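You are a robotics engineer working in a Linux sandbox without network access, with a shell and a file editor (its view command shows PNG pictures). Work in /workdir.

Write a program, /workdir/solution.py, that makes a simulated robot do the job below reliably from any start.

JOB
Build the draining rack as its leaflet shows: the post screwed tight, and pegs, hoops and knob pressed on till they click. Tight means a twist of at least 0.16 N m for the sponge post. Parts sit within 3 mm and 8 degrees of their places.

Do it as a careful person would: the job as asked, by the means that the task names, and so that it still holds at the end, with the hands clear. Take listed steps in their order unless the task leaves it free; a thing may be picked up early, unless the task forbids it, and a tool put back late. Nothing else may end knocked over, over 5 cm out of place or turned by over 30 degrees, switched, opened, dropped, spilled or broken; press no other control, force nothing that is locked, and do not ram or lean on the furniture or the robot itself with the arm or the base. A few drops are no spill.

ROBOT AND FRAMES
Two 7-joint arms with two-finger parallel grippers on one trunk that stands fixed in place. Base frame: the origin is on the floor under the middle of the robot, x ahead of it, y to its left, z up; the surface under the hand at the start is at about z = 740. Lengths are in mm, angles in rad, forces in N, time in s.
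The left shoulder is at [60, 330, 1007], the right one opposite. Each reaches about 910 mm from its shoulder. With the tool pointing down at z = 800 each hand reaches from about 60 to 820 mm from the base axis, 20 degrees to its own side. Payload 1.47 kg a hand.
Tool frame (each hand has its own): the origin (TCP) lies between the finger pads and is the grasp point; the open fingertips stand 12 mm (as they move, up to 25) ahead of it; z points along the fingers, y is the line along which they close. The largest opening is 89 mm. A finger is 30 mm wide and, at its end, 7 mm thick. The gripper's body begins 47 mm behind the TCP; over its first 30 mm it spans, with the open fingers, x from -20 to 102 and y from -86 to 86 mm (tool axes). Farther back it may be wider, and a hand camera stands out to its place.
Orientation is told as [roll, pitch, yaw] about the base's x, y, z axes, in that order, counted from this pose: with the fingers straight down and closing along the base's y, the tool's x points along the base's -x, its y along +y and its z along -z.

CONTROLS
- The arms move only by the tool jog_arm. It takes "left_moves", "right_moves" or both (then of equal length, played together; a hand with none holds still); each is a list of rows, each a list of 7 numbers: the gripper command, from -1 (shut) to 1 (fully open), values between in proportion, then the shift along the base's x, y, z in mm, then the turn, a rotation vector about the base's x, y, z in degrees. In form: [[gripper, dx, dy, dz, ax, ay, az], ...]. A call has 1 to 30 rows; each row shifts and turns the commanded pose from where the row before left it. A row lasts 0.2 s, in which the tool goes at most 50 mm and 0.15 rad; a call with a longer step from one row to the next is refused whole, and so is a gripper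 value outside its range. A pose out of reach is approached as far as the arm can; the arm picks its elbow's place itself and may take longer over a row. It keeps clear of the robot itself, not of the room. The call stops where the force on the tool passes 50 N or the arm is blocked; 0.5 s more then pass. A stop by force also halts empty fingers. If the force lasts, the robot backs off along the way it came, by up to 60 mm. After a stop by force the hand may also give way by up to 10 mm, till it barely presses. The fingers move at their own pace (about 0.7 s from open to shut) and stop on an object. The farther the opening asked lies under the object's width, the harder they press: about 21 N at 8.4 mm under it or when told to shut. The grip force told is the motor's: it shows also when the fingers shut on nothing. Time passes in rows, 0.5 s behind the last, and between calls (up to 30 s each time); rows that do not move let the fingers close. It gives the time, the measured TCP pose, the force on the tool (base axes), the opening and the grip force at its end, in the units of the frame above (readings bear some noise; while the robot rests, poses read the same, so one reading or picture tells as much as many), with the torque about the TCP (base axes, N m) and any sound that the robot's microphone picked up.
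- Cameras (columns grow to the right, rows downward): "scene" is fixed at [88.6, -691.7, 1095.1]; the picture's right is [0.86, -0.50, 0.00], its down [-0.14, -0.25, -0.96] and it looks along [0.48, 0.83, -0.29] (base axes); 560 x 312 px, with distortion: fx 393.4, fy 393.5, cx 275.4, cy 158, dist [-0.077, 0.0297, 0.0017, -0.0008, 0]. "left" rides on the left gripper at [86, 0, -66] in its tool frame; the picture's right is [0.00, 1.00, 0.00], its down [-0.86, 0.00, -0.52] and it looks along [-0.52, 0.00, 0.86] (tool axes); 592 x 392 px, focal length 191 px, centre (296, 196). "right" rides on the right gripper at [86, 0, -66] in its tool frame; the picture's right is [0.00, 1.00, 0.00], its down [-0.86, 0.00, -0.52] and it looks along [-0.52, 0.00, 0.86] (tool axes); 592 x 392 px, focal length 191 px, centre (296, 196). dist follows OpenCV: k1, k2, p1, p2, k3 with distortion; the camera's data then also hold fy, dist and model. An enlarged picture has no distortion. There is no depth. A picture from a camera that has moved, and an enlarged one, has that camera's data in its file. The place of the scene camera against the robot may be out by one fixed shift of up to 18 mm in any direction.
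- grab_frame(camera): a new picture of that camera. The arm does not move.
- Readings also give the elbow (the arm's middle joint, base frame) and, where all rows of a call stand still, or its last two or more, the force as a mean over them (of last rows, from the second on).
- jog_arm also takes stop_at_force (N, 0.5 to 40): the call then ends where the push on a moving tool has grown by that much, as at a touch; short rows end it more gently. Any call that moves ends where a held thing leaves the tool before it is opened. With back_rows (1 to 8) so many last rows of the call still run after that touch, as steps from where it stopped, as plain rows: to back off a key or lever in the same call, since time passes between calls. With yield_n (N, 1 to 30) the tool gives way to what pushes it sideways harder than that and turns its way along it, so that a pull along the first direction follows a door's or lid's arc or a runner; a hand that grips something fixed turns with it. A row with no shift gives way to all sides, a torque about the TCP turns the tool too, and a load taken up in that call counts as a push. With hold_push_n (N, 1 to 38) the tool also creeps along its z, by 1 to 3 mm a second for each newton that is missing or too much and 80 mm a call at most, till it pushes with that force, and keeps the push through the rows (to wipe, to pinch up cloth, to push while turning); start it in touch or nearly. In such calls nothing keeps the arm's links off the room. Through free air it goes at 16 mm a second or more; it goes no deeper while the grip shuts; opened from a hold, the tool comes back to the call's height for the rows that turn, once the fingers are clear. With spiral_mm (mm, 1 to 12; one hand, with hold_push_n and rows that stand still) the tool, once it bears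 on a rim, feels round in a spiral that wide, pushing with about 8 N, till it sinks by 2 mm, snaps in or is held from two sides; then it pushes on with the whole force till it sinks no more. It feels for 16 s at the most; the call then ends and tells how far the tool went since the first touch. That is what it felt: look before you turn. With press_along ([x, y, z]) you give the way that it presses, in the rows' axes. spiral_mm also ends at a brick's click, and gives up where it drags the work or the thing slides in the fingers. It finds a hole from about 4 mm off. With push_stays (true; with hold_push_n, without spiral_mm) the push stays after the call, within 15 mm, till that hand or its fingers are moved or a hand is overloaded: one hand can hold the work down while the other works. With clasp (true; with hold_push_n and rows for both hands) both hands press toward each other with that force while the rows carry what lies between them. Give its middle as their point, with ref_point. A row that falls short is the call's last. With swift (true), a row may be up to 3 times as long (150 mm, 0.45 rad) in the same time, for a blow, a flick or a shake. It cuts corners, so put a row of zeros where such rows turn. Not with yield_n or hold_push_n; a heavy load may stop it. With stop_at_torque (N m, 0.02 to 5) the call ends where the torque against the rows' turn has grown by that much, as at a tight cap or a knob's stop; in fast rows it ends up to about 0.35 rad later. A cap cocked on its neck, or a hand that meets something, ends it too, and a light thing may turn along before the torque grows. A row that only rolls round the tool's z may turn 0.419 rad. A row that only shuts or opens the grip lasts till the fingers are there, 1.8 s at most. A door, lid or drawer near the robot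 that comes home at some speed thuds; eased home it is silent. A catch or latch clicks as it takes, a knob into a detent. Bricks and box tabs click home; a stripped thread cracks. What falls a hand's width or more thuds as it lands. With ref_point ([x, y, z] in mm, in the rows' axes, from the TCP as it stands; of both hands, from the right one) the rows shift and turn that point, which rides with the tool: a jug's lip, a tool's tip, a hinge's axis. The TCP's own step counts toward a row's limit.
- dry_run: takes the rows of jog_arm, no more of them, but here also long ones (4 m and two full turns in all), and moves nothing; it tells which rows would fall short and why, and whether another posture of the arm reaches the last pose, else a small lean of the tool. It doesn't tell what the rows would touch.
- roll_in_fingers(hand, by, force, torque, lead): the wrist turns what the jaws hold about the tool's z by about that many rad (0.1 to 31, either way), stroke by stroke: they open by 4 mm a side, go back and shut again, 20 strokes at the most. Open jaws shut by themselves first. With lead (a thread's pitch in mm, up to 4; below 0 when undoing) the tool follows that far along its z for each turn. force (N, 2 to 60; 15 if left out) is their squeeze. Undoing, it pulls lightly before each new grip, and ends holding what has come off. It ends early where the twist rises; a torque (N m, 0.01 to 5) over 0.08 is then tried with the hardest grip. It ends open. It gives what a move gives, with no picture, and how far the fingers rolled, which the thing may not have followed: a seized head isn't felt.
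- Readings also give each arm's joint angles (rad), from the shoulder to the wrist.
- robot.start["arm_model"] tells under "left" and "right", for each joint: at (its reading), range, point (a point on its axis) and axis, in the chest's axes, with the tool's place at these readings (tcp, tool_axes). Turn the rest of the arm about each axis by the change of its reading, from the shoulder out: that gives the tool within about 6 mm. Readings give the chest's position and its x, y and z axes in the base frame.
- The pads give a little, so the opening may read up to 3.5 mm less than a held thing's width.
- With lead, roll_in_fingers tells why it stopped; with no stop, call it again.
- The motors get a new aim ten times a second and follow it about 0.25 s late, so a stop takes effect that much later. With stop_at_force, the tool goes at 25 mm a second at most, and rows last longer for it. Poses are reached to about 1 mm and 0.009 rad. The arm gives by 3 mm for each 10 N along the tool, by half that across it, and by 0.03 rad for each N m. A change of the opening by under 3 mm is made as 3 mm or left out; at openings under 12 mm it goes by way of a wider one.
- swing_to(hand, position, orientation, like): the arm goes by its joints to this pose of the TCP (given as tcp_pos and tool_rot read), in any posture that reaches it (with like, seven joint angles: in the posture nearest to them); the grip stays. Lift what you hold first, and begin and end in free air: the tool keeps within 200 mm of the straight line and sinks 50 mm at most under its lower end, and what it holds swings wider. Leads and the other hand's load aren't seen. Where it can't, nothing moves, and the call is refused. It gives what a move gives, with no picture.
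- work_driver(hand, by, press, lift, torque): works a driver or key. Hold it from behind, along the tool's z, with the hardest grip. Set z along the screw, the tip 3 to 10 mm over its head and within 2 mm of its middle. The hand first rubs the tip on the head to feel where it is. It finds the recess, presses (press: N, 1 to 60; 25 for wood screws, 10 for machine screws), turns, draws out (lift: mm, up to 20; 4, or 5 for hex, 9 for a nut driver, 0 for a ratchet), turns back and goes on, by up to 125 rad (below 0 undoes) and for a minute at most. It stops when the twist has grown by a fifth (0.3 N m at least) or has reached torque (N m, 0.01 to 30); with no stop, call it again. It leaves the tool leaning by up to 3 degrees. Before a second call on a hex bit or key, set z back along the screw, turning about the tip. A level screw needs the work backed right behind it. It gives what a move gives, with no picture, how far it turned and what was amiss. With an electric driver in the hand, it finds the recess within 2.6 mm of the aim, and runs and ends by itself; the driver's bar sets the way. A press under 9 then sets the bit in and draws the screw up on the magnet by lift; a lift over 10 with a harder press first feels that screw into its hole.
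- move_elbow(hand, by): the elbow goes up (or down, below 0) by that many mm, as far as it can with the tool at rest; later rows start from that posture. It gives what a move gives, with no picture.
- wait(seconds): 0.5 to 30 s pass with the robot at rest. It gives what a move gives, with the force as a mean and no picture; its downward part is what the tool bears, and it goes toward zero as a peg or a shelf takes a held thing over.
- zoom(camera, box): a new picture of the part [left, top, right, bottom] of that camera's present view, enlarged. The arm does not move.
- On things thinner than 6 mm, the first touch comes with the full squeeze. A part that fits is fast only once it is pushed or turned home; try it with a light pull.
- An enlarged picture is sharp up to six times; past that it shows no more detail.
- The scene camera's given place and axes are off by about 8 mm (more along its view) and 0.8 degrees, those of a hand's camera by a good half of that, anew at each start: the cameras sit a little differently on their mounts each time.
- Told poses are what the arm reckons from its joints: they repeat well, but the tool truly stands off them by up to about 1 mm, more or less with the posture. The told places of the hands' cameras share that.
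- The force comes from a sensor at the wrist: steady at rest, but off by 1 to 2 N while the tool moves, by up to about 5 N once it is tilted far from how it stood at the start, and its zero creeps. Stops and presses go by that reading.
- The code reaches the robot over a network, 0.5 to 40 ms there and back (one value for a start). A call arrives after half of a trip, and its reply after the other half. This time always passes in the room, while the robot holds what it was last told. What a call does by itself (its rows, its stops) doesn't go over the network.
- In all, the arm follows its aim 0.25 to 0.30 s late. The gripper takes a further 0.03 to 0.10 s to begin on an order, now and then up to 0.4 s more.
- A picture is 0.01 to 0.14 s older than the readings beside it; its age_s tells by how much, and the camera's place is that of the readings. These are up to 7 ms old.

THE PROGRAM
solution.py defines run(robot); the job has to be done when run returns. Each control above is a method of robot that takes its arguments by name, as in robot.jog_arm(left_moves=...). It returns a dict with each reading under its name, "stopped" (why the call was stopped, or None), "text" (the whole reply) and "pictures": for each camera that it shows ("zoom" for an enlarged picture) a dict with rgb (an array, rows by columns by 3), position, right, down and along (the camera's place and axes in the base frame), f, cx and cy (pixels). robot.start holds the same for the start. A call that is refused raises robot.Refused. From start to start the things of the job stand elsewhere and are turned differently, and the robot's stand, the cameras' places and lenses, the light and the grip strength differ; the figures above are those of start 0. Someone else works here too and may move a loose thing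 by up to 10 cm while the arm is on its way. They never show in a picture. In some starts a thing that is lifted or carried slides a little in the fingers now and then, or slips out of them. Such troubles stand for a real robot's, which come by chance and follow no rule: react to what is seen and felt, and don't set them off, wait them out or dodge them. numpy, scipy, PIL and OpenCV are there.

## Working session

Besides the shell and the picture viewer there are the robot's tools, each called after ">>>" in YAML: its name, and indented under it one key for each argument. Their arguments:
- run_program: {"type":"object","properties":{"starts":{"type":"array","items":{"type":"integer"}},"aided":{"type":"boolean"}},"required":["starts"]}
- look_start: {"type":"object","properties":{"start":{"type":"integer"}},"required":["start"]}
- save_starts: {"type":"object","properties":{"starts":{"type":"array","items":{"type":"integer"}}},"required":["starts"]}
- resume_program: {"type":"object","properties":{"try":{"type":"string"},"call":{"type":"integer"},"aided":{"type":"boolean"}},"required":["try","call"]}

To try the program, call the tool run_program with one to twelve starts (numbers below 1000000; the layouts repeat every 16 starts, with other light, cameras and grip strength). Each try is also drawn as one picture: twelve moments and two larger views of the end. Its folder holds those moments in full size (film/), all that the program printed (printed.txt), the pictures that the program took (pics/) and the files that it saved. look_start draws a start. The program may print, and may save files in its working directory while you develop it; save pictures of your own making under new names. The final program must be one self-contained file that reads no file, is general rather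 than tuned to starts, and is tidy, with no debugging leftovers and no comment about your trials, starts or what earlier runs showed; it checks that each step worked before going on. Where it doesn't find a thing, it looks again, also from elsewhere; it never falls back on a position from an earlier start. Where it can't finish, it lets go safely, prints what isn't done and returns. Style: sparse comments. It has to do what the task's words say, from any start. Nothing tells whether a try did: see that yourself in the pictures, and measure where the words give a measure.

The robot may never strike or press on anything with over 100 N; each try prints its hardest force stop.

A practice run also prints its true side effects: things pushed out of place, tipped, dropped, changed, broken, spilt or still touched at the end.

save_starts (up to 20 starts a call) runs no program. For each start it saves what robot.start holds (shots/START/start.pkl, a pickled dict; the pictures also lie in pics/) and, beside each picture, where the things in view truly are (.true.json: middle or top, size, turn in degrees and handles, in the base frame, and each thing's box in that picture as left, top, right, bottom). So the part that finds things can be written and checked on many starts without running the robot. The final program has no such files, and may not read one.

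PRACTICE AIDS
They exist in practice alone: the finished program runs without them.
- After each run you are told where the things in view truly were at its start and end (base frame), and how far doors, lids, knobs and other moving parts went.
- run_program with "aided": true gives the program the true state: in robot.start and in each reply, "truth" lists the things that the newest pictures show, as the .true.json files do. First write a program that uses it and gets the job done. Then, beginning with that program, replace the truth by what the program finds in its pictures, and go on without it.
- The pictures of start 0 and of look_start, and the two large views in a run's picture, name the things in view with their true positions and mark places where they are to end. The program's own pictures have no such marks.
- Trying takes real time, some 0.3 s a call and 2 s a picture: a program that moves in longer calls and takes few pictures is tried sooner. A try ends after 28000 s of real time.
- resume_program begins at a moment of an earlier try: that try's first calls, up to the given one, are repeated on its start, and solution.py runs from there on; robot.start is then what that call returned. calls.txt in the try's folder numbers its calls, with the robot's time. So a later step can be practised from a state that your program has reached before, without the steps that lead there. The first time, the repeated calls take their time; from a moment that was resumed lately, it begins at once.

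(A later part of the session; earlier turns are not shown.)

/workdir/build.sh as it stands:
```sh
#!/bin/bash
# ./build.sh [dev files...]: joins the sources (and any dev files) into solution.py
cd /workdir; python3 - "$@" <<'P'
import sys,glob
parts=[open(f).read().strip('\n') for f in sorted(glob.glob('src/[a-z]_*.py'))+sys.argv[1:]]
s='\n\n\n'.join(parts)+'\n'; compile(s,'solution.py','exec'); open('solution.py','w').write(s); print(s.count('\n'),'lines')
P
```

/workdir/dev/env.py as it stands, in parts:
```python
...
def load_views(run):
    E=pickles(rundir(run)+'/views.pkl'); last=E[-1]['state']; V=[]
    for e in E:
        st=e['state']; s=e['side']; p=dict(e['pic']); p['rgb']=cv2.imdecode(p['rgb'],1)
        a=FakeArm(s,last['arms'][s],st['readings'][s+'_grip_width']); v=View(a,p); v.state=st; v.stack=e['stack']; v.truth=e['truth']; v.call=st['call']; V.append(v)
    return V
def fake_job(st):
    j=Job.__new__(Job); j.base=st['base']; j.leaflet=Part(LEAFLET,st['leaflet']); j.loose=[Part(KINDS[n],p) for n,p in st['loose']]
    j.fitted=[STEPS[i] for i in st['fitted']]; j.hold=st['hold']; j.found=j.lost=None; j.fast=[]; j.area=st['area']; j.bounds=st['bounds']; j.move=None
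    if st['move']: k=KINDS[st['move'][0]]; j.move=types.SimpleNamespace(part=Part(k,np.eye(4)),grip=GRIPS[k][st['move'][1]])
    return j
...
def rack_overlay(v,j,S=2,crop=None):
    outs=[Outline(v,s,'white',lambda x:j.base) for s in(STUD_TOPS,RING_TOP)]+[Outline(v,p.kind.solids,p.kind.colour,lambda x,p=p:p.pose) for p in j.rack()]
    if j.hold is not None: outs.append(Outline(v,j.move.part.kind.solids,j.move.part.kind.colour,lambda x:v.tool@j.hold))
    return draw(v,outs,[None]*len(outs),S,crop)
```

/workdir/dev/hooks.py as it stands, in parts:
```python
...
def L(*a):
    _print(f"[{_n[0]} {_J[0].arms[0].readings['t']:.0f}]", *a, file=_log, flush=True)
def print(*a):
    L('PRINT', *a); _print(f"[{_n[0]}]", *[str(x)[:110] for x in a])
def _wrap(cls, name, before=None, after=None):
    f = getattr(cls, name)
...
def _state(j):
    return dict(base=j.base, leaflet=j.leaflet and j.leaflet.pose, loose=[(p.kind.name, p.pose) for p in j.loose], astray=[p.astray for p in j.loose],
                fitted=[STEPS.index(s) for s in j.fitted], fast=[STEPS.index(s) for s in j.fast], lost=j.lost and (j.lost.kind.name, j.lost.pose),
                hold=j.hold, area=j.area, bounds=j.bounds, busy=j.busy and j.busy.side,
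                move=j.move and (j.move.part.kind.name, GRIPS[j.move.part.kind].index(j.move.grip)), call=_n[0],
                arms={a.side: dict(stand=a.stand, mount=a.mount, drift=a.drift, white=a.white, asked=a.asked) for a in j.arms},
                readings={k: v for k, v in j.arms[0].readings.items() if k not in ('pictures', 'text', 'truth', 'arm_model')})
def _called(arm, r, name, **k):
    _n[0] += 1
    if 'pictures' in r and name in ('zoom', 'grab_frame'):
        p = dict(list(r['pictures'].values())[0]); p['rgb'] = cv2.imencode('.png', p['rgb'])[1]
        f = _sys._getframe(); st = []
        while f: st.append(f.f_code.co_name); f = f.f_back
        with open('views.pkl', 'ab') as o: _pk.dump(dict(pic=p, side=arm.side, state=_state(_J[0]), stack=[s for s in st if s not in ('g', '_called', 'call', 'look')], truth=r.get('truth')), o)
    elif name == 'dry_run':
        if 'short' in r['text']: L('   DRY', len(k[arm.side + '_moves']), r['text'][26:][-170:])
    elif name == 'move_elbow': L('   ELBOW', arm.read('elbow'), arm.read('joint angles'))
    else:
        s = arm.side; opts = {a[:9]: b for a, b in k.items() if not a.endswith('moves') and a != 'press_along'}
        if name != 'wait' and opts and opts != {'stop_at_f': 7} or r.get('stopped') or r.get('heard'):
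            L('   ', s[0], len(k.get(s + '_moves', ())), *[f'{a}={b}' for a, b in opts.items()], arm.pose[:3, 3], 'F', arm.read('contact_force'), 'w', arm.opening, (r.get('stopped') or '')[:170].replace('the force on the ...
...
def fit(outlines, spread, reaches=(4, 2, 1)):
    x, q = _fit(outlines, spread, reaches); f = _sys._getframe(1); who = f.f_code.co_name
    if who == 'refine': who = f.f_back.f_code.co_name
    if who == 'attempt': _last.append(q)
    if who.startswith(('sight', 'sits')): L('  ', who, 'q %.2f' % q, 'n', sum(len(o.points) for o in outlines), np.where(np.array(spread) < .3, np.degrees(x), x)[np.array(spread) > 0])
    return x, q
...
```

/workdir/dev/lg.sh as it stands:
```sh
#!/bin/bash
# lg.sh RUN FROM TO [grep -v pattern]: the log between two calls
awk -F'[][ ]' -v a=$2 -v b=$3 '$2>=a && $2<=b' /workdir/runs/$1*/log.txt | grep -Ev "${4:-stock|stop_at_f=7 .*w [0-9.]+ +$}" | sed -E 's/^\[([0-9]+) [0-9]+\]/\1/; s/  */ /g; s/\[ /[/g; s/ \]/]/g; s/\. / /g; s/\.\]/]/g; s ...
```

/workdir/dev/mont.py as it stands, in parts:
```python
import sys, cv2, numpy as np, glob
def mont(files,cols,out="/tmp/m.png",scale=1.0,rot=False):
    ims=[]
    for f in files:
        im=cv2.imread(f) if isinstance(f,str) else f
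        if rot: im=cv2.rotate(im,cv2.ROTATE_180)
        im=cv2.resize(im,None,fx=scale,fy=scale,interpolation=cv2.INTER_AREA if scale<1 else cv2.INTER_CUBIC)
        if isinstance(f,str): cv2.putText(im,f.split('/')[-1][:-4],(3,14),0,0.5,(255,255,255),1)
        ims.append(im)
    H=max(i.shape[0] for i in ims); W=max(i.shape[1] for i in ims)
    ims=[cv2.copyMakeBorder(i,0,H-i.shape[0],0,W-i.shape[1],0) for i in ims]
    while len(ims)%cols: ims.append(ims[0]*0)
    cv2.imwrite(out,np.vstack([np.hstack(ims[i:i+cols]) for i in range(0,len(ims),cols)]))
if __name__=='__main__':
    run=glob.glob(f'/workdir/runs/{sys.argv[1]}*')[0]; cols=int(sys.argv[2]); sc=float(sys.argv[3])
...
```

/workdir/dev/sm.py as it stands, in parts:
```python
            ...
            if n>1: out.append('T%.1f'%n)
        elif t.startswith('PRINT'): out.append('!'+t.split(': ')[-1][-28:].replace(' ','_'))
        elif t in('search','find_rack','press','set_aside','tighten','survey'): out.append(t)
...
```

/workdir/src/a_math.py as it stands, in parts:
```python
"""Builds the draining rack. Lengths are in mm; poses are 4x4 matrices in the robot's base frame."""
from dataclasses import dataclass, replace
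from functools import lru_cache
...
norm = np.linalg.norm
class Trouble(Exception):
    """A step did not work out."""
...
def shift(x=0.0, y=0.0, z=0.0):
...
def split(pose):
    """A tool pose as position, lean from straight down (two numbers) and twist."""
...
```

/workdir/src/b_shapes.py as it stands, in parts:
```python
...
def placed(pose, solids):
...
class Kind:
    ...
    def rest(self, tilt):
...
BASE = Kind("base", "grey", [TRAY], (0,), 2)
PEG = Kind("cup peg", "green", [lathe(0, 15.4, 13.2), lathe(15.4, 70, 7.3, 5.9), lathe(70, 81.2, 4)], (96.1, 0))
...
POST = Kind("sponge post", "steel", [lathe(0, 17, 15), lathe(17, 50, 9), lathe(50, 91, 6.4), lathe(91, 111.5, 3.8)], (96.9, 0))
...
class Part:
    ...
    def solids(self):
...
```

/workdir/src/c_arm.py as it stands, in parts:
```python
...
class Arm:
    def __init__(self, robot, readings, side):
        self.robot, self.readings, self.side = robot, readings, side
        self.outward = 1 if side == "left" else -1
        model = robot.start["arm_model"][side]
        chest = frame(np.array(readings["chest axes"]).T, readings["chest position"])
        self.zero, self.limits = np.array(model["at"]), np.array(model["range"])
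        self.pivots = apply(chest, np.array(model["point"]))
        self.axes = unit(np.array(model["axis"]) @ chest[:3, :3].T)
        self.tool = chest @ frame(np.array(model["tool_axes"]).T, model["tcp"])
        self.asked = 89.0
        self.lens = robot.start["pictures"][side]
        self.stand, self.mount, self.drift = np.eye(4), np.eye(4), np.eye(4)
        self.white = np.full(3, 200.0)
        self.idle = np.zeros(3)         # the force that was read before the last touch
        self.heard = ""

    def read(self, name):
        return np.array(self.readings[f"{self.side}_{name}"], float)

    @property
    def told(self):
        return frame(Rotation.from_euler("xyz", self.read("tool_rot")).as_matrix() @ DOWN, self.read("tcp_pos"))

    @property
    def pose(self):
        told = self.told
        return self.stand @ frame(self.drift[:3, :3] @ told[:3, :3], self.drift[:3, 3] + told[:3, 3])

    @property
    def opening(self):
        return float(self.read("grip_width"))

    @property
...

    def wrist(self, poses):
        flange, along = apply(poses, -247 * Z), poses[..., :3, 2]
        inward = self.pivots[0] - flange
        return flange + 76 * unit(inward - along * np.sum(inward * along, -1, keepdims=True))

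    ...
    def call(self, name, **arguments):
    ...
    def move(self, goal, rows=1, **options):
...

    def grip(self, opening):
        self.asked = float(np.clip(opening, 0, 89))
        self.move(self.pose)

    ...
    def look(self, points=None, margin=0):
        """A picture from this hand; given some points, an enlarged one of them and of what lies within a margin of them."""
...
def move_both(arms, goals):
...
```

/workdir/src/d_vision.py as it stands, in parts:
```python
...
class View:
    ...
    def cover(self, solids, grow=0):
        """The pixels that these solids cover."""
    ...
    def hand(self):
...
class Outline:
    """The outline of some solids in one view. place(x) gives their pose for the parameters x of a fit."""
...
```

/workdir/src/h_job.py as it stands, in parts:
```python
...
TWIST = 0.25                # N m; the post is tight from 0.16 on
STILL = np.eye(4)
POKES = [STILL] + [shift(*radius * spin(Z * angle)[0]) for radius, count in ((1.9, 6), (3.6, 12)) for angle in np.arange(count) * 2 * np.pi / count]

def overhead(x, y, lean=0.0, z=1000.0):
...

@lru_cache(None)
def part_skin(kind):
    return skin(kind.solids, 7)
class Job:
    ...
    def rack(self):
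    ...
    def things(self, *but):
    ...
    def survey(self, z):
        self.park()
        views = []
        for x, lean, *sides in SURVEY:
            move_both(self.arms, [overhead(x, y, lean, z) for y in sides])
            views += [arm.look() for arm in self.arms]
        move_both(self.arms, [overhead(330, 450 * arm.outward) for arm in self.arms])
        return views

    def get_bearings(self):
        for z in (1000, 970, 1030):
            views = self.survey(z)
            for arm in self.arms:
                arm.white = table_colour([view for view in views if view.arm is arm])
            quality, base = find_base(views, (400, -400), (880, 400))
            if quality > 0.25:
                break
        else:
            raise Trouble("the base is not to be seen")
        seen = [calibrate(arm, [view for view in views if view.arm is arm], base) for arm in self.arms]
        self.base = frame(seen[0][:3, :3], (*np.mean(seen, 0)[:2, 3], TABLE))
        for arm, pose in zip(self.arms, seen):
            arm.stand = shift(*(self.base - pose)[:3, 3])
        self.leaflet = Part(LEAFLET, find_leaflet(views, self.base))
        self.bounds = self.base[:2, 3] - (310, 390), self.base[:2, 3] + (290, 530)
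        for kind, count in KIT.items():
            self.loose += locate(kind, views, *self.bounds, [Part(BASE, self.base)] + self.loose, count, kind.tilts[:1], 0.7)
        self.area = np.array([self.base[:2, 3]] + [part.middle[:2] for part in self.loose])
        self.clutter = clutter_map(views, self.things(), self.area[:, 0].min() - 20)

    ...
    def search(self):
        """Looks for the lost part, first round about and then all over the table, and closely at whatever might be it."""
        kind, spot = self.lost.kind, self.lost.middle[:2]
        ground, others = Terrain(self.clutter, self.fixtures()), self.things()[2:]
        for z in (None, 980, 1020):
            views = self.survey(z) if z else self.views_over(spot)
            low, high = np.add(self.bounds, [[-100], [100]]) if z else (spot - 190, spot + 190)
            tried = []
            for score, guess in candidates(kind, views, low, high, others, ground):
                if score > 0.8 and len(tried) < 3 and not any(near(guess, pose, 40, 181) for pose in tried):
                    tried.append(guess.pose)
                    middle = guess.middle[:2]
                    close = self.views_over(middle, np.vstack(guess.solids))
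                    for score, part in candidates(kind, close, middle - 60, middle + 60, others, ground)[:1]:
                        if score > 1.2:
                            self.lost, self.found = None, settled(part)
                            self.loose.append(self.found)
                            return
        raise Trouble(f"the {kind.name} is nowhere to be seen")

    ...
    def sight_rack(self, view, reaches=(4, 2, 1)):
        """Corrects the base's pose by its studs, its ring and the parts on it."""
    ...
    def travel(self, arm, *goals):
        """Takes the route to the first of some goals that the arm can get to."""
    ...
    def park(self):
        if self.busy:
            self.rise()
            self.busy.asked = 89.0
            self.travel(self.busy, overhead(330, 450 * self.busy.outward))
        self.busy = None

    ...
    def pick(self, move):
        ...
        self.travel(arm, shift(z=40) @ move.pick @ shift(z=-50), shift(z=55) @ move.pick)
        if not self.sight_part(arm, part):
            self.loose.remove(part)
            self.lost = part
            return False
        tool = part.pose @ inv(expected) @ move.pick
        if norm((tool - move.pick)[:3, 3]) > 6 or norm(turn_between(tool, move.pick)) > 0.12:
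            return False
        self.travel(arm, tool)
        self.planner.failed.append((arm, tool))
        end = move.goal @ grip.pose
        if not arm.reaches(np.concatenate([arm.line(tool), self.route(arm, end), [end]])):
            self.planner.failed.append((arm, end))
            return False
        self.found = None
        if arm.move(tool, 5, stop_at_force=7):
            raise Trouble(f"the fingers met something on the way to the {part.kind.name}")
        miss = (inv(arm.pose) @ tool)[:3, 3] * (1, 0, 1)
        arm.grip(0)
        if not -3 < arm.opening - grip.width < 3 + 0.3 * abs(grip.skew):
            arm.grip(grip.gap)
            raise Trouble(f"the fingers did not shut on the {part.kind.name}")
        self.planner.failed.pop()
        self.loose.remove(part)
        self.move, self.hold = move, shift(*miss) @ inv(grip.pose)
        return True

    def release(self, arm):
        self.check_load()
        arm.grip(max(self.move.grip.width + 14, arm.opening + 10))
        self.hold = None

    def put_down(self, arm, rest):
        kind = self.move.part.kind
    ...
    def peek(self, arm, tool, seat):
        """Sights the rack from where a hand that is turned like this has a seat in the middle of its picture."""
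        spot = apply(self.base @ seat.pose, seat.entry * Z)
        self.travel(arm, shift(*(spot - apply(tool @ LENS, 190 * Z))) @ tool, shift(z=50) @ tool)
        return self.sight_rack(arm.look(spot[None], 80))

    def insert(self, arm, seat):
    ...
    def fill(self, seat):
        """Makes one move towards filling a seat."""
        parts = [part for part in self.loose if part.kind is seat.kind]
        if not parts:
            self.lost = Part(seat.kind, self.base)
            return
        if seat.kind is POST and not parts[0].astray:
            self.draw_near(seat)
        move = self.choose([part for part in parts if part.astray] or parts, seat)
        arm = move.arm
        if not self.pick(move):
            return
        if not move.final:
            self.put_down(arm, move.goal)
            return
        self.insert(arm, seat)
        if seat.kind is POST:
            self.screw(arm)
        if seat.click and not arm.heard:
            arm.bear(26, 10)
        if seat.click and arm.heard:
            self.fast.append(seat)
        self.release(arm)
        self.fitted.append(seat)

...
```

```bash
cd /workdir && cat > /tmp/a.py <<'E'
exec(open('/workdir/dev/env.py').read())
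V=load_views('022_start16'); ims=[]
for k,v in enumerate(V):
    if v.call in (209,339):
        j=fake_job(v.state); j.base=V[k+1].state['base']; ims.append(rack_overlay(v,j,2)[:,150:1000])
mont(ims,2)
E
python3 /tmp/a.py
cat > solution.py <<'E'
import numpy as np
def run(robot):
    def show(r): print(r['t'], r.get('right_joint angles'), r.get('right_elbow'), r.get('right_tcp_pos'), r.get('right_tool_rot'), r['stopped'], r['text'][-150:])
    s=robot.start; show(s)
    for like in ([0.1,-0.7,0.3,2.5,0.2,1.3,0.2],[-2.48,0.96,2.38,2.46,-0.61,1.5,0.21],[-0.5,-0.7,0.8,2.5,0.5,1.3,0.2]):
        try: show(robot.swing_to(hand='right',position=s['right_tcp_pos'],orientation=s['right_tool_rot'],like=like))
        except robot.Refused as e: print('refused',e)
E
```

```text
(no output)
```

View /tmp/m.png

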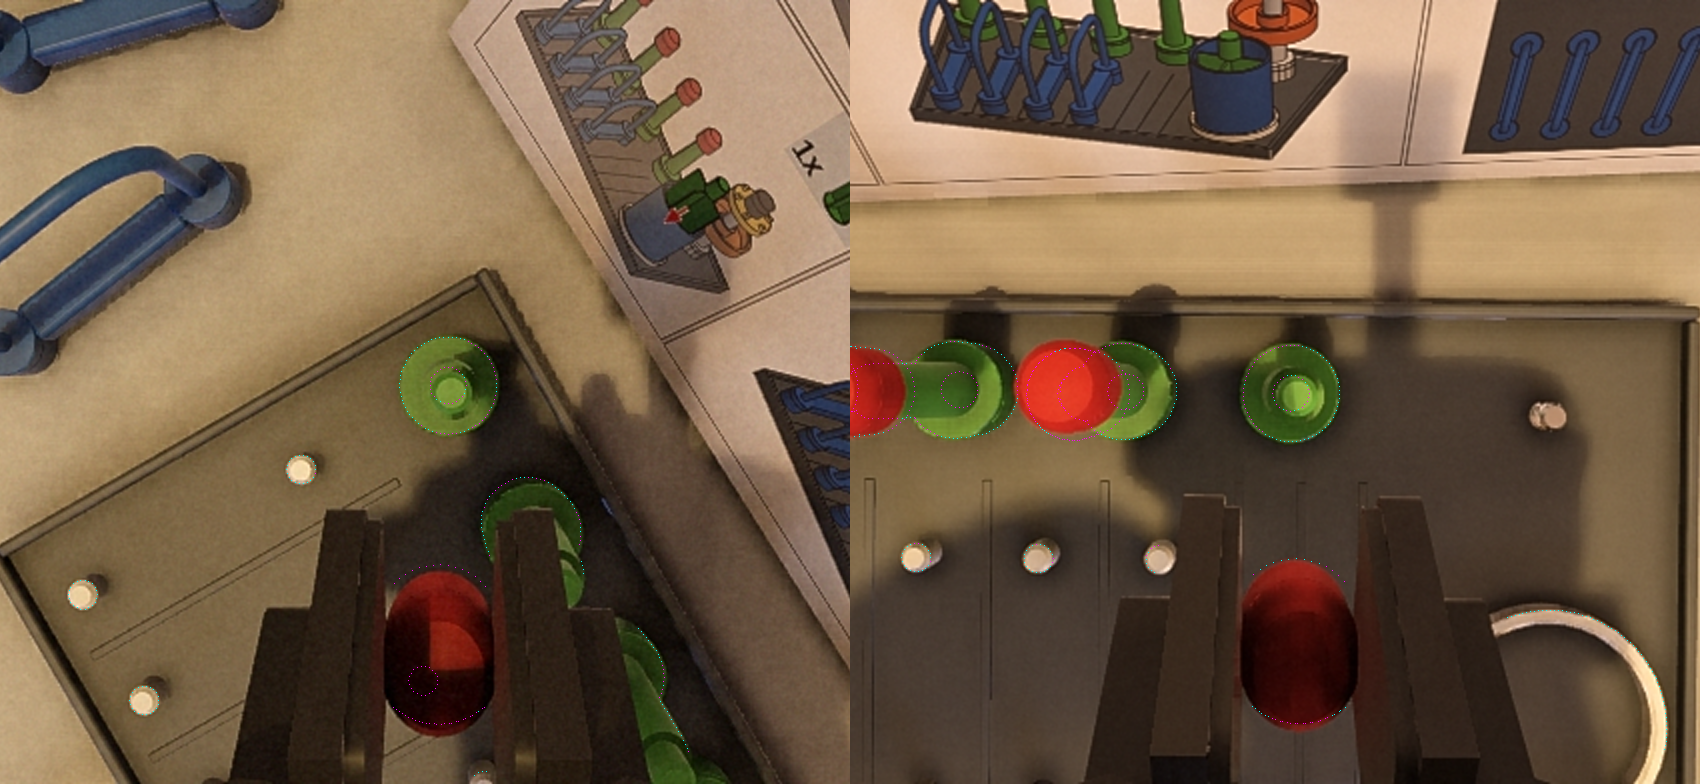

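>>> resume_program:
  try: "022_start17"
  call: 497

```text
start 17: the program ran to its end; ended at 478 s after 3 calls; force stops 0; side effects: none; picture: runs/023_start17/film.png
truly, at the start (base frame, mm): draining rack base middle [637.0, -20.0, 752.0], turned -91.0 degrees; peg tip middle [451.0, 313.0, 750.0], turned -16.0 degrees; peg tip middle [410.0, 347.0, 750.0], turned 73.0 degrees; peg tip middle [512.0, 212.0, 750.0], turned -100.0 degrees; peg tip middle [561.0, 153.0, 750.0], turned -41.0 degrees; cutlery beaker middle [505.0, -222.0, 780.0], turned 59.0 degrees; cutlery divider middle [734.0, -273.0, 788.0], turned 74.0 degrees; sponge dish middle [406.0, -268.0, 747.0], turned 86.0 degrees; brush hanger middle [440.0, 36.0, 747.0], turned 83.0 degrees; plate hoop middle [587.0, 361.0, 779.0], turned -104.0 degrees; plate hoop middle [662.0, 282.0, 779.0], turned -84.0 degrees; plate hoop middle [643.0, 232.0, 779.0], turned -91.0 degrees; plate hoop middle [674.0, 162.0, 779.0], turned -104.0 degrees; cup peg middle [768.0, 284.0, 750.0], turned -68.0 degrees; cup peg middle [463.0, 196.0, 750.0], turned -139.0 degrees; cup peg middle [381.0, 250.0, 750.0], turned -141.0 degrees
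truly, at the end (base frame, mm): draining rack base middle [637.0, -20.0, 752.0], turned -91.0 degrees; peg tip middle [695.0, 2.0, 833.0], turned -92.0 degrees; peg tip middle [693.0, -43.0, 833.0], turned 162.0 degrees; peg tip middle [695.0, 95.0, 833.0], turned -115.0 degrees; peg tip middle [695.0, 49.0, 833.0], turned -117.0 degrees; cutlery beaker middle [505.0, -222.0, 780.0], turned 59.0 degrees; cutlery divider middle [734.0, -273.0, 788.0], turned 74.0 degrees; sponge dish middle [406.0, -268.0, 747.0], turned 86.0 degrees; brush hanger middle [440.0, 36.0, 747.0], turned 83.0 degrees; plate hoop middle [612.0, -5.0, 791.0], turned -91.0 degrees; plate hoop middle [613.0, 63.0, 791.0], turned -91.0 degrees; plate hoop middle [613.0, 97.0, 791.0], turned -91.0 degrees; plate hoop middle [612.0, 29.0, 791.0], turned -91.0 degrees; cup peg middle [693.0, -43.0, 793.0], turned -176.0 degrees; cup peg middle [695.0, 49.0, 793.0], turned -167.0 degrees; cup peg middle [696.0, 95.0, 793.0], turned -177.0 degrees
464.4 [1.063, 0.614, -1.981, 2.108, -2.559, -1.346, 2.004] [176.0, -221.0, 1258.1] [330.7, -449.5, 999.2] [-0.002, 0.009, 3.14] None out the tool's z of: [4.014, -4.887]
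chest position: [0.0, -0.1, 1007.0]
chest axes: [[1.0, 0.0001, 0.0], [-0.0001, 1.0, 0.0001], [0.0, -0.0001, 1.0]]
470.2 [-0.14, -0.653, -0.225, 2.506, -0.136, 1.274, -0.279] [-78.1, -323.1, 1271.0] [330.7, -449.1, 999.4] [-0.005, 0.007, 3.14] None .274, -0.279]
right_elbow: [-78.1, -323.1, 1271.0]
chest position: [0.0, -0.1, 1007.0]
chest axes: [[1.0, 0.0, 0.0], [0.0, 1.0, 0.0], [0.0, 0.0, 1.0]]
474.2 [-2.445, 1.009, 2.361, 2.461, -0.637, 1.525, 0.237] [-91.1, -504.9, 1195.1] [330.7, -449.7, 999.2] [-0.004, 0.011, -3.142] None .237]
right_elbow: [-91.1, -504.9, 1195.1]
chest position: [-0.1, -0.1, 1007.0]
chest axes: [[1.0, -0.0001, 0.0], [0.0001, 1.0, 0.0], [0.0, 0.0, 1.0]]
478.1 [-0.606, -0.642, 0.148, 2.51, 0.099, 1.265, -0.517] [-46.1, -246.8, 1272.9] [330.6, -449.7, 998.9] [-0.004, 0.009, -3.14] None ight_elbow: [-46.1, -246.8, 1272.9]
chest position: [-0.1, -0.1, 1007.0]
chest axes: [[1.0, -0.0001, 0.0001], [0.0001, 1.0, 0.0], [-0.0001, 0.0, 1.0]]
```

```bash
cd /workdir && dev/lg.sh 022_start17 421 468 'insert| [0-9.]+:-?[0-9]+\('; dev/lg.sh 022_start16 465 480;  dev/lg.sh 022_start18 56 93 'insert|TOUCH'; dev/lg.sh 022_start20 439 750 'insert|TOUCH| [0-9.]+:-?[0-9]+\(|grip'
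```

```text
421 sight_rack q 0.85 n 1594 [0.1 -0.4 -0.2 -0]
421 TILT q 0.78 [-0 -0 0.1] [-0.5 -0]
421 sits q 0.78 n 250 [-0.1 -0 0.4]
421 STEP 11 plate hoop
421 MOVE plate hoop [586.7 359.8 778.8] left lean 45+ skew 0 cost 5.7 [478 130 740]
424 sight_part q 0.96 n 307 [0.1 0.4 0.2]
429 grip 0 6.0 24.5 [603.9 333.8 790.2] [0.1 0.3 0.2]
429 put_down
432 sight_load q 0.93/0.95 [0.2 -0.1 -0.3] [-0.4 0.3 0.1]
434 l 11 f3 [479.8 99.3 790] F [0.4 0 0.5] w 6.0 row 8: TOUCH 
435 grip 20 20.0 0.2 [479.8 99.3 790] [0.4 0.1 0.3]
437 MOVE plate hoop [478 130 778.8] left lean 0+ skew 0 cost 2.9 final
442 sight_part q 0.22 n 243 [3.6 0.5 -1.1]
442 search
451 candidates [('1.90', [490.0, 128.0, 779.0], [0.0, 0.0, 10.0], 0), ('1.87', [490.0, 129.0, 778.0], [-0.0, -0.0, 10.0], 1), ('1.34', [485.0, 132.0, 
460 candidates [('1.96', [490.0, 129.0, 779.0], [0.0, 0.0, 10.0], 0), ('1.89', [490.0, 129.0, 779.0], [0.0, 0.0, 10.0], 1), ('1.28', [485.0, 132.0, 77
460 PRINT found plate hoop [490 128.7 778.8] [0 0 10] False
460 MOVE plate hoop [490 128.7 778.8] left lean 0+ skew 0 cost 2.9 final
463 sight_part q 0.87 n 235 [0 -0.1 -0.1]
468 grip 0 6.0 25.2 [481.8 135.2 829.8] [0 0.3 0.1]
465 sight_rack q 0.74 n 1052 [-2.5 0.4 -0.4 0.3]
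465 TILT q 0.77 [0 0 0] [0 -0.4]
465 sits q 0.80 n 257 [0 -0.4 0.1]
465 STEP 10 plate hoop
465 MOVE plate hoop [674.7 321.1 778.8] left lean 15+ skew 0 cost 3.2 final
468 sight_part q 0.81 n 253 [-0.9 -2 -0.6]
473 grip 0 6.0 27.0 [662.7 323.2 829.1] [-0.6 -0.1 0.5]
473 insert
475 l 9 [621 151.9 927.7] F [-1.1 -0.7 0.3] w 0.0 row 7: the held thing left the tool 
475 PRINT plate hoop: the plate hoop has slipped out of the fingers
475 search
56 sight_rack q 0.87 n 155 [0.4 0.7 -0 0.1]
56 TILT q 0.89 [-0 -0 0] [0.4 0.1]
56 sits q 0.92 n 115 [0.1 -0 0.5]
56 STEP 1 cup peg
56 MOVE cup peg [454.4 266.8 754] left lean 65+ skew 0 cost 3.4 final
59 sight_part q 0.84 n 174 [-4 -2.4 -0.7]
64 grip 0 13.2 27.6 [442.1 254.7 771.7] [-0.1 -0.2 0]
67 sight_rack q 0.82 n 267 [-0 -0.4 -0.3 -0.1]
71 sight_load q 0.93/0.93 [1.3 -0.1 -0.2] [0 -0.4 -0]
80 bear 8 [0 -0.2 12.3 -0.1 0.3] -> [0.6 -0.1 7.6 0.2 0.3] F [0.6 0.4 0.8] 
80 11.8:3(0.9) 11.1:4(0.8) 8.2:5(0.6) 7.9:7(1.1) 7.7:8(1.7) 7.6:1(0.7)
86 l 1 [718.2 -46.4 801.3] F [0.2 -0.3 11.2] w 13.2 snap
87 bear 26 [0.6 -0.1 7.6 0.2 0.3] -> [0.4 -0 2.6 0.2 0.1] F [0.3 -0.1 1.3] snap
87 7.7:3(1.4) 7.6:6(0.9) 7.3:9(2.5) 6.9:12(1.4) 6.4:13(1.2) 2.6:11(0.6) 2.6:1(0.3)
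88 grip 27 27.2 0.0 [717.8 -46.4 801.1] [-0.1 -0.2 -0.1]
93 sight_rack q 0.62 n 181 [0.2 0.6 0 0.1]
93 TILT q 0.88 [-0 -0 0.1] [2 0.6]
93 sits q 0.52 n 110 [-0 -0 0]
93 STEP 2 cup peg
93 MOVE cup peg [532.7 229.2 754] left lean 45- skew 0 cost 4.4 final
439 sight_rack q 0.81 n 1800 [-0.2 -0.6 -0.4 -0.1]
439 TILT q 0.64 [-0 0 0] [-0.3 -0.2]
439 sits q 0.66 n 259 [-0.1 -0.2 0.2]
439 STEP 12 sponge post
439 draw_near
442 sight_rack q 0.73 n 688 [-0.4 -0.4 0 0.1]
443 l 2 f5 [622.4 -44.8 776.6] F [-0.5 -0.3 0.8] w 0.0 
444 l 12 f18 [587.4 -57.6 780.3] F [5 5.1 3.6] w 0.0 
445 find_rack
456 sight_rack q 0.70 n 960 [-1.4 10.5 1.1 -4.7]
456 sight_rack q 0.85 n 836 [0 0.1 -0.1 -0.1]
456 sight_rack q 0.85 n 1054 [-0.1 -0.2 0.6 -0.1]
456 MOVE sponge post [712.8 -242.7 756.1] right lean 65+ skew 0 cost 6.4 [492 162 740]
461 sight_part q 0.78 n 246 [-0 0.1 -0.2]
466 put_down
469 sight_load q 0.72/0.72 [2.8 0 0.9] [-0.2 -2.7 -0]
474 draw_near
474 MOVE sponge post [492 162 795.8] right lean 0+ skew 0 cost 2.5 final
477 sight_part q 0.84 n 163 [-1.2 -0.6]
488 sight_rack q 0.91 n 308 [-1.1 -0.7 -0 -0.1]
492 sight_load q 0.78/0.78 [0.8 0 0.1] [0.1 1.1 0]
499 bear 8 [0.3 -0.1 4.3 -0.1 0.1] -> [0.3 -0.2 4.3 -0.1 0.1] F [0.3 -0.3 1.3] 
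499 screw
500 twist 0.000 roll 2.45
501 r 13 hold_push=5 [687.5 -58.6 834.5] F [-2.3 -1.7 3.7] w 12.8 
507 twist 0.000 roll 2.38
508 r 13 hold_push=5 [687.2 -59 832.6] F [-3.9 -1.6 4.4] w 12.8 
514 twist 0.000 roll 2.38
515 r 13 hold_push=5 [687.6 -58.9 831.5] F [-6.3 -1 6.2] w 12.8 
521 twist 0.010 roll 2.37
522 r 13 hold_push=5 [688.4 -59.1 829.8] F [-6.1 -1 4.7] w 12.8 
523 twist 0.030 roll -2.40
529 twist 0.010 roll 2.37
530 r 13 hold_push=5 [688 -60.4 830.1] F [-6.1 -3 4.7] w 13.2 
531 twist 0.110 roll -2.38
537 sight_rack q 0.56 n 1031 [2 0.1 -0.1 0.3]
537 sits q 0.66 n 151 [0.2 0 0.2]
537 tighten
542 sight_rack q 0.74 n 669 [-1.2 1.4 -0.1 -0.1]
546 twist -0.013 roll 1.58
549 twist 0.123 roll 1.56
551 twist 0.222 roll 1.54
553 twist 0.275 roll 1.51
559 sight_rack q 0.67 n 508 [0.6 0.6 -0.1 0]
559 sits q 0.84 n 82 [-0.2 -0.2 -0.2]
559 STEP 13 sponge dish
559 MOVE sponge dish [477.7 33.9 747.5] left lean 45+ skew 0 cost 3.0 final
562 sight_part q 0.98 n 195 [-1 0.3]
570 sight_rack q 0.67 n 911 [-0.1 -0.4 0.1 -0.2]
574 sight_load q 0.96/0.96 [0.6 0 -0.9] [-0 -0.3 0]
577 l 30 f2.5 [683.4 -61.7 837.9] F [-1 -0.8 0.8] w 60.0 
582 bear 8 [-0.1 0.1 -1.6 0 0.1] -> [-0.1 -0.1 -1.7 0.1 0.2] F [0.3 0 0.5] 
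588 sight_rack q 0.80 n 1007 [0.3 -0 -0.4 0.1]
588 sits q 0.98 n 197 [-0.1 -0.2 0]
588 STEP 14 brush hanger
588 MOVE brush hanger [500.3 -116.7 747.1] left lean 30+ skew 0 cost 2.4 final
591 sight_part q 0.97 n 145 [-1.1 -0 0.1]
591 sight_part q 0.97 n 145 [0 -0 0.1]
591 MOVE brush hanger [499.2 -116.8 747.1] left lean 30+ skew 0 cost 2.3 final
594 sight_part q 0.97 n 145 [0 -0.1 0.1]
594 sight_part q 0.97 n 145 [-0 -0 0.1]
602 sight_rack q 0.80 n 936 [0.5 0.7 0.1 0]
606 sight_load q 0.88/0.88 [-0.6 -0 -0.9] [-0 0.1 -0]
623 bear 8 [-0.4 -0.3 18.1 0.2 0.1] -> [-1.1 -0.4 -1.1 0 -0] F [-0.2 0 1.2] 
629 sight_rack q 0.79 n 1159 [0.1 -0.3 -0.5 0.1]
629 sits q 0.80 n 146 [-0.4 -0.2 0.6]
629 STEP 15 knob
629 MOVE knob [561.5 -265.6 750] right lean 15+ skew 0 cost 2.7 final
634 sight_part q 0.80 n 75 [0.1 1.1]
642 sight_rack q 0.68 n 1310 [-0.1 0.6 0.4 0.1]
646 sight_load q 0.55/0.86 [-1.6 -0 -3.3] [0 -0.5 0]
653 bear 8 [0.5 -1.3 9.4 0.2 0.1] -> [0.8 -1.2 9.4 0.3 0.1] F [-0.1 -0.5 0.9] 
661 bear 8 [2.2 -0.1 9.5 0 -0.3] -> [2.4 -0.2 9.5 -0.1 -0.4] F [0.1 -0.1 1] 
669 bear 8 [0.7 -1.9 9.6 0.1 0] -> [0.9 -1.9 9.6 -0.5 -0.2] F [-0.5 -0.2 -0.1] 
681 bear 8 [-1 -1.7 8.8 0.3 -0.2] -> [-1.6 -0.3 -1 0.1 -0.5] F [-0.3 0.9 1] 
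686 r 1 [687.1 -60.5 890] F [-1.8 -0.4 15] w 20.8 snap
687 bear 26 [-1.6 -0.3 -1 0.1 -0.5] -> [-1.9 -0.1 -2.1 -0.2 -0.1] F [0.4 1.1 0.6] snap
693 sight_rack q 0.76 n 1291 [-0 -0.3 -0.4 0]
693 sits q 0.75 n 76 [-0.3 0.1 0.1]
693 STEP 16 cutlery beaker
693 MOVE cutlery beaker [586.6 -175.5 780] right lean 0+ skew 0 cost 2.0 final
696 sight_part q 0.65 n 247 [0.3 0.5]
704 sight_rack q 0.73 n 351 [-0.1 -0.2 0 -0.1]
708 sight_load q 0.47/0.88 [-2.1 -0.1 -1.9] [-0.1 -0.8 -0]
714 bear 8 [0.3 -0.3 0.7 0.2 -0] -> [0.3 -0 0.7 0.2 -0] F [-0.3 -0.3 1.2] 
720 sight_rack q 0.59 n 885 [0 0 0.1 0.3]
720 sits q 0.76 n 245 [0.1 -0.1 -0.6]
720 STEP 17 cutlery divider
720 MOVE cutlery divider [823.7 -228.5 788] right lean 30+ skew 0 cost 2.3 final
723 sight_part q 0.83 n 183 [0.7 -0.5 0.2]
723 sight_part q 0.83 n 183 [0 -0 0]
731 sight_rack q 0.71 n 776 [-0 0.2 0.1 -0.2]
735 sight_load q 0.86/0.96 [-0.6 0 -0] [0.3 0 -0]
738 r 30 f2.5 [597.7 -51.1 886] F [0.4 0 -0.2] w 15.9 
743 bear 8 [-0.1 0.8 -0.7 -0.1 0.1] -> [0.9 0.8 -0.5 -0.4 0.1] F [-0.6 -0.2 1.4] 
749 sight_rack q 0.51 n 1018 [-0.2 -0.1 0.1 -0]
749 sits q 0.74 n 53 [0.1 0.3 -0.1]
749 PRINT The rack is built.
```

```bash
cd /workdir && python3 - <<'E'
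p='src/c_arm.py'; s=open(p).read()
s=s.replace('''        self.heard = ""

    def read''','''        self.heard = ""
        self.home = None                # the joint angles that it first rested at

    def read''')
s=s.replace('''    def wrist(self, poses):''','''    @property
    def contorted(self):
        joints = self.read("joint angles")
        return joints[5] < 0 or abs(joints[[0, 2, 4]]).max() > 2.2

    def wrist(self, poses):''')
s=s.replace('''    def grip(self, opening):''','''    def rest(self):
        """Brings the joints back to their resting posture, with the tool where it is."""
        joints = self.read("joint angles")
        if self.home is None:
            self.home = joints
        if abs(joints - self.home).max() > 0.9:
            with suppress(Trouble):
                self.call("swing_to", hand=self.side, position=self.read("tcp_pos").tolist(),
                          orientation=self.read("tool_rot").tolist(), like=self.home.tolist())

    def grip(self, opening):''')
open(p,'w').write(s)
p='src/a_math.py'; s=open(p).read()
s=s.replace("from dataclasses","from contextlib import suppress\nfrom dataclasses")
open(p,'w').write(s)

p='src/h_job.py'; s=open(p).read()
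s=s.replace('''        move_both(self.arms, [overhead(330, 450 * arm.outward) for arm in self.arms])
''','''        move_both(self.arms, [parking(arm) for arm in self.arms])
        for arm in self.arms:
            arm.rest()
''')
s=s.replace('''            self.travel(self.busy, overhead(330, 450 * self.busy.outward))
''','''            self.travel(self.busy, parking(self.busy))
            self.busy.rest()
''')
s=s.replace('''@lru_cache(None)
def part_skin''','''def parking(arm):
    return overhead(310, 520 * arm.outward)


@lru_cache(None)
def part_skin''')
s=s.replace("[Part(BASE, self.base)] + self.loose, count","self.things(), count")
s=s.replace("self.things()[2:]","self.things()[1:]")
s=s.replace('''        return self.sight_rack(arm.look(spot[None], 80))
''','''        view = arm.look(spot[None], 80)
        if not self.sight_rack(view):
            return False
        for under in self.rack():
            if under.kind in (PEG, POST) and norm(under.pose[:2, 3] - spot[:2]) < 10:
                hidden = view.hand() | view.cover(placed(view.tool @ self.hold, seat.kind.solids), 3)
                pin = Outline(view, under.kind.solids[-1:], None, lambda x: shift(*x) @ under.pose, hidden)
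                x, quality = fit([pin], (1.2, 1.2), (2.5, 1.5, 1))
                self.base = shift(*x * (quality > 0.5)) @ self.base
        return True
''')
s=s.replace("if not -3 < arm.opening","if not -4.5 < arm.opening")
s=s.replace('''        if arm.move(tool, 5, stop_at_force=7):
            raise Trouble(f"the fingers met''','''        if arm.move(tool @ BACK, 3, stop_at_force=7) or arm.move(tool, 3, stop_at_force=7):
            raise Trouble(f"the fingers met''')
s=s.replace('''        self.travel(arm, tool)
        self.planner.failed.append((arm, tool))
''','''        self.travel(arm, tool @ BACK)
        self.planner.failed.append((arm, tool))
''')
s=s.replace('''        arm.grip(max(self.move.grip.width + 14, arm.opening + 10))
        self.hold = None
''','''        arm.grip(max(self.move.grip.width + 14, arm.opening + 10))
        self.hold = None
        arm.move(arm.pose @ BACK)
''')
s=s.replace("STILL = np.eye(4)\n","STILL, BACK = np.eye(4), shift(z=-15)\n")
s=s.replace('''        self.park()
        raise Trouble(f"no {seat.kind.name} is within reach")''','''        self.park()
        self.lost = parts[0]
        self.loose.remove(self.lost)
        raise Trouble(f"no {seat.kind.name} is within reach")''')
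s=s.replace('''        if seat.kind is POST and not parts[0].astray:''','''        if self.busy and self.busy.contorted:
            self.park()
        if seat.kind is POST and not parts[0].astray:''')
open(p,'w').write(s)
p='dev/hooks.py'; s=open(p).read()
s=s.replace("white=a.white, asked=a.asked)","white=a.white, asked=a.asked, home=a.home)")
s=s.replace("who.startswith(('sight', 'sits'))","who.startswith(('sight', 'sits', 'peek'))")
s=s.replace("    elif name == 'move_elbow'","    elif name == 'swing_to': L('   SWING', arm.read('joint angles'))\n    elif name == 'move_elbow'")
s=s.replace("""def print(*a):
    L('PRINT', *a); _print(f"[{_n[0]}]", *[str(x)[:110] for x in a])""","""def print(*a):
    L('PRINT', *a)
    if str(a[0]).startswith(('The rack', 'Stopped', 'While')): _print(f"[{_n[0]}]", *[str(x)[:70] for x in a])""")
open(p,'w').write(s)
p='dev/sm.py'; s=open(p).read()
s=s.replace("elif t.startswith('PRINT'): out.append('!'+t.split(': ')[-1][-28:].replace(' ','_'))","elif t.startswith('PRINT found'): out.append('found'+re.sub(r'\\s+',',',re.sub(r'\\[ +','[',t[t.index('['):])))\n        elif t.startswith('PRINT'): out.append('!'+t.split(': ')[-1][-28:].replace(' ','_'))")
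s=s.replace("s=re.sub(r'(\\S+)( \\1)+',r'\\1*',s)","s=re.sub(r'(?<!\\S)(\\S+)( \\1)+(?!\\S)',r'\\1*',s)")
open(p,'w').write(s)
E
./build.sh dev/hooks.py
```

```text
1786 lines
```

>>> run_program:
  starts: [32,33,34,35]

```text
start 32: the program ran to its end; ended at 760 s after 806 calls; force stops 0; side effects: none; picture: runs/024_start32/film.png
truly, at the start (base frame, mm): draining rack base middle [637.0, 6.0, 752.0], turned -92.0 degrees; peg tip middle [421.0, 197.0, 750.0], turned 54.0 degrees; peg tip middle [519.0, 69.0, 750.0], turned -105.0 degrees; peg tip middle [498.0, 203.0, 750.0], turned -26.0 degrees; peg tip middle [523.0, 363.0, 750.0], turned -176.0 degrees; cutlery beaker middle [660.0, -231.0, 780.0], turned -94.0 degrees; cutlery divider middle [514.0, -248.0, 788.0], turned -19.0 degrees; sponge dish middle [572.0, -330.0, 747.0], turned 80.0 degrees; brush hanger middle [501.0, -29.0, 747.0], turned -171.0 degrees; plate hoop middle [552.0, 277.0, 779.0], turned -119.0 degrees; plate hoop middle [675.0, 321.0, 779.0], turned -112.0 degrees; plate hoop middle [674.0, 258.0, 779.0], turned -106.0 degrees; plate hoop middle [632.0, 200.0, 779.0], turned -84.0 degrees; cup peg middle [833.0, 269.0, 750.0], turned 43.0 degrees; cup peg middle [427.0, 68.0, 750.0], turned -108.0 degrees; cup peg middle [412.0, 286.0, 750.0], turned -177.0 degrees
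truly, at the end (base frame, mm): draining rack base middle [637.0, 5.0, 752.0], turned -92.0 degrees; peg tip middle [697.0, 72.0, 833.0], turned -32.0 degrees; peg tip middle [695.0, 27.0, 833.0], turned -90.0 degrees; peg tip middle [699.0, 119.0, 833.0], turned 1.0 degrees; peg tip middle [692.0, -19.0, 833.0], turned 107.0 degrees; cutlery beaker middle [596.0, -89.0, 792.0], turned -81.0 degrees; cutlery divider middle [596.0, -90.0, 804.0], turned -4.0 degrees; sponge dish middle [684.0, -93.0, 810.0], turned 32.0 degrees; brush hanger middle [683.0, -92.0, 851.0], turned 146.0 degrees; plate hoop middle [612.0, 20.0, 791.0], turned -92.0 degrees; plate hoop middle [613.0, 54.0, 791.0], turned -92.0 degrees; plate hoop middle [615.0, 88.0, 791.0], turned -92.0 degrees; plate hoop middle [616.0, 122.0, 791.0], turned -92.0 degrees; cup peg middle [692.0, -19.0, 793.0], turned -122.0 degrees; cup peg middle [695.0, 27.0, 793.0], turned -157.0 degrees; cup peg middle [698.0, 119.0, 793.0], turned -164.0 degrees
[804] The rack is built.
wall 1183 sim 760

start 33: the program ran to its end; ended at 806 s after 867 calls; force stops 0; side effects: none; picture: runs/024_start33/film.png
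truly, at the start (base frame, mm): draining rack base middle [637.0, -20.0, 752.0], turned -91.0 degrees; peg tip middle [451.0, 313.0, 750.0], turned -16.0 degrees; peg tip middle [410.0, 347.0, 750.0], turned 73.0 degrees; peg tip middle [512.0, 212.0, 750.0], turned -100.0 degrees; peg tip middle [561.0, 153.0, 750.0], turned -41.0 degrees; cutlery beaker middle [505.0, -222.0, 780.0], turned 59.0 degrees; cutlery divider middle [734.0, -273.0, 788.0], turned 74.0 degrees; sponge dish middle [406.0, -268.0, 747.0], turned 86.0 degrees; brush hanger middle [440.0, 36.0, 747.0], turned 83.0 degrees; plate hoop middle [587.0, 361.0, 779.0], turned -104.0 degrees; plate hoop middle [662.0, 282.0, 779.0], turned -84.0 degrees; plate hoop middle [643.0, 232.0, 779.0], turned -91.0 degrees; plate hoop middle [674.0, 162.0, 779.0], turned -104.0 degrees; cup peg middle [768.0, 284.0, 750.0], turned -68.0 degrees; cup peg middle [463.0, 196.0, 750.0], turned -139.0 degrees; cup peg middle [381.0, 250.0, 750.0], turned -141.0 degrees
truly, at the end (base frame, mm): draining rack base middle [638.0, -20.0, 752.0], turned -91.0 degrees; peg tip middle [695.0, 49.0, 833.0], turned -64.0 degrees; peg tip middle [694.0, 3.0, 833.0], turned -48.0 degrees; peg tip middle [696.0, 94.0, 833.0], turned -109.0 degrees; peg tip middle [694.0, -43.0, 833.0], turned -132.0 degrees; cutlery beaker middle [598.0, -115.0, 792.0], turned 59.0 degrees; cutlery divider middle [599.0, -115.0, 804.0], turned 91.0 degrees; sponge dish middle [685.0, -117.0, 810.0], turned 85.0 degrees; brush hanger middle [686.0, -117.0, 851.0], turned 89.0 degrees; plate hoop middle [612.0, -5.0, 791.0], turned -91.0 degrees; plate hoop middle [613.0, 63.0, 791.0], turned -91.0 degrees; plate hoop middle [614.0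, 97.0, 791.0], turned -91.0 degrees; plate hoop middle [612.0, 29.0, 791.0], turned -91.0 degrees; cup peg middle [695.0, 49.0, 793.0], turned -170.0 degrees; cup peg middle [696.0, 95.0, 793.0], turned -178.0 degrees; cup peg middle [694.0, 3.0, 793.0], turned 164.0 degrees
[865] The rack is built.
wall 1246 sim 806

start 34: the program ran to its end; ended at 832 s after 944 calls; force stops 0; side effects: none; picture: runs/024_start34/film.png
truly, at the start (base frame, mm): draining rack base middle [687.0, -112.0, 752.0], turned -87.0 degrees; peg tip middle [548.0, 149.0, 750.0], turned -41.0 degrees; peg tip middle [645.0, 131.0, 750.0], turned 73.0 degrees; peg tip middle [484.0, 94.0, 750.0], turned 40.0 degrees; peg tip middle [591.0, 191.0, 750.0], turned 1.0 degrees; cutlery beaker middle [686.0, -332.0, 780.0], turned -86.0 degrees; cutlery divider middle [819.0, -404.0, 788.0], turned 55.0 degrees; sponge dish middle [560.0, -329.0, 747.0], turned 162.0 degrees; brush hanger middle [473.0, -316.0, 747.0], turned 72.0 degrees; plate hoop middle [785.0, 256.0, 779.0], turned -78.0 degrees; plate hoop middle [689.0, 191.0, 779.0], turned -82.0 degrees; plate hoop middle [735.0, 131.0, 779.0], turned -80.0 degrees; plate hoop middle [647.0, 64.0, 779.0], turned -84.0 degrees; cup peg middle [449.0, 264.0, 750.0], turned 178.0 degrees; cup peg middle [526.0, 5.0, 750.0], turned 176.0 degrees; cup peg middle [534.0, -141.0, 750.0], turned -100.0 degrees
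truly, at the end (base frame, mm): draining rack base middle [682.0, -113.0, 752.0], turned -89.0 degrees; peg tip middle [738.0, -43.0, 833.0], turned -25.0 degrees; peg tip middle [738.0, -134.0, 833.0], turned 88.0 degrees; peg tip middle [736.0, 3.0, 833.0], turned 101.0 degrees; peg tip middle [738.0, -88.0, 832.0], turned -14.0 degrees; cutlery beaker middle [645.0, -209.0, 792.0], turned -88.0 degrees; cutlery divider middle [645.0, -209.0, 804.0], turned 90.0 degrees; sponge dish middle [733.0, -208.0, 810.0], turned 179.0 degrees; brush hanger middle [734.0, -208.0, 851.0], turned 92.0 degrees; plate hoop middle [656.0, -99.0, 791.0], turned -89.0 degrees; plate hoop middle [655.0, -31.0, 791.0], turned -89.0 degrees; plate hoop middle [655.0, -65.0, 791.0], turned -90.0 degrees; plate hoop middle [654.0, 3.0, 791.0], turned -90.0 degrees; cup peg middle [737.0, -42.0, 793.0], turned -154.0 degrees; cup peg middle [736.0, 4.0, 793.0], turned -140.0 degrees; cup peg middle [738.0, -88.0, 793.0], turned -124.0 degrees
[942] The rack is built.
wall 1330 sim 832

start 35: the program ran to its end; ended at 1390 s after 1539 calls; force stops 0; side effects: none; picture: runs/024_start35/film.png
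truly, at the start (base frame, mm): draining rack base middle [639.0, -87.0, 752.0], turned -89.0 degrees; peg tip middle [531.0, 336.0, 750.0], turned -18.0 degrees; peg tip middle [466.0, -118.0, 750.0], turned 68.0 degrees; peg tip middle [501.0, 247.0, 750.0], turned 106.0 degrees; peg tip middle [501.0, -270.0, 750.0], turned -9.0 degrees; cutlery beaker middle [424.0, -238.0, 780.0], turned -23.0 degrees; cutlery divider middle [796.0, -395.0, 788.0], turned -55.0 degrees; sponge dish middle [391.0, -366.0, 747.0], turned -144.0 degrees; brush hanger middle [476.0, -50.0, 747.0], turned 45.0 degrees; plate hoop middle [692.0, 247.0, 779.0], turned -92.0 degrees; plate hoop middle [691.0, 194.0, 779.0], turned -86.0 degrees; plate hoop middle [598.0, 136.0, 779.0], turned -103.0 degrees; plate hoop middle [662.0, 83.0, 779.0], turned -92.0 degrees; cup peg middle [426.0, 98.0, 750.0], turned -76.0 degrees; cup peg middle [582.0, 210.0, 750.0], turned -87.0 degrees; cup peg middle [368.0, -16.0, 750.0], turned 99.0 degrees
truly, at the end (base frame, mm): draining rack base middle [640.0, -87.0, 752.0], turned -89.0 degrees; peg tip middle [696.0, -109.0, 833.0], turned -50.0 degrees; peg tip middle [695.0, 29.0, 833.0], turned 58.0 degrees; peg tip middle [695.0, -17.0, 833.0], turned 61.0 degrees; cutlery beaker middle [603.0, -184.0, 792.0], turned 8.0 degrees; cutlery divider middle [603.0, -184.0, 804.0], turned -88.0 degrees; sponge dish middle [691.0, -183.0, 810.0], turned -97.0 degrees; brush hanger middle [691.0, -183.0, 851.0], turned 32.0 degrees; plate hoop middle [614.0, -74.0, 791.0], turned -89.0 degrees; plate hoop middle [613.0, -6.0, 791.0], turned -89.0 degrees; plate hoop middle [612.0, 28.0, 791.0], turned -90.0 degrees; plate hoop middle [613.0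, -40.0, 791.0], turned -89.0 degrees; cup peg middle [694.0, 29.0, 793.0], turned -138.0 degrees; cup peg middle [696.0, -109.0, 793.0], turned -153.0 degrees; cup peg middle [695.0, -17.0, 793.0], turned -139.0 degrees; cup peg middle [696.0, -63.0, 793.0], turned -134.0 degrees
[1536] The rack is built.
wall 2226 sim 1390
```

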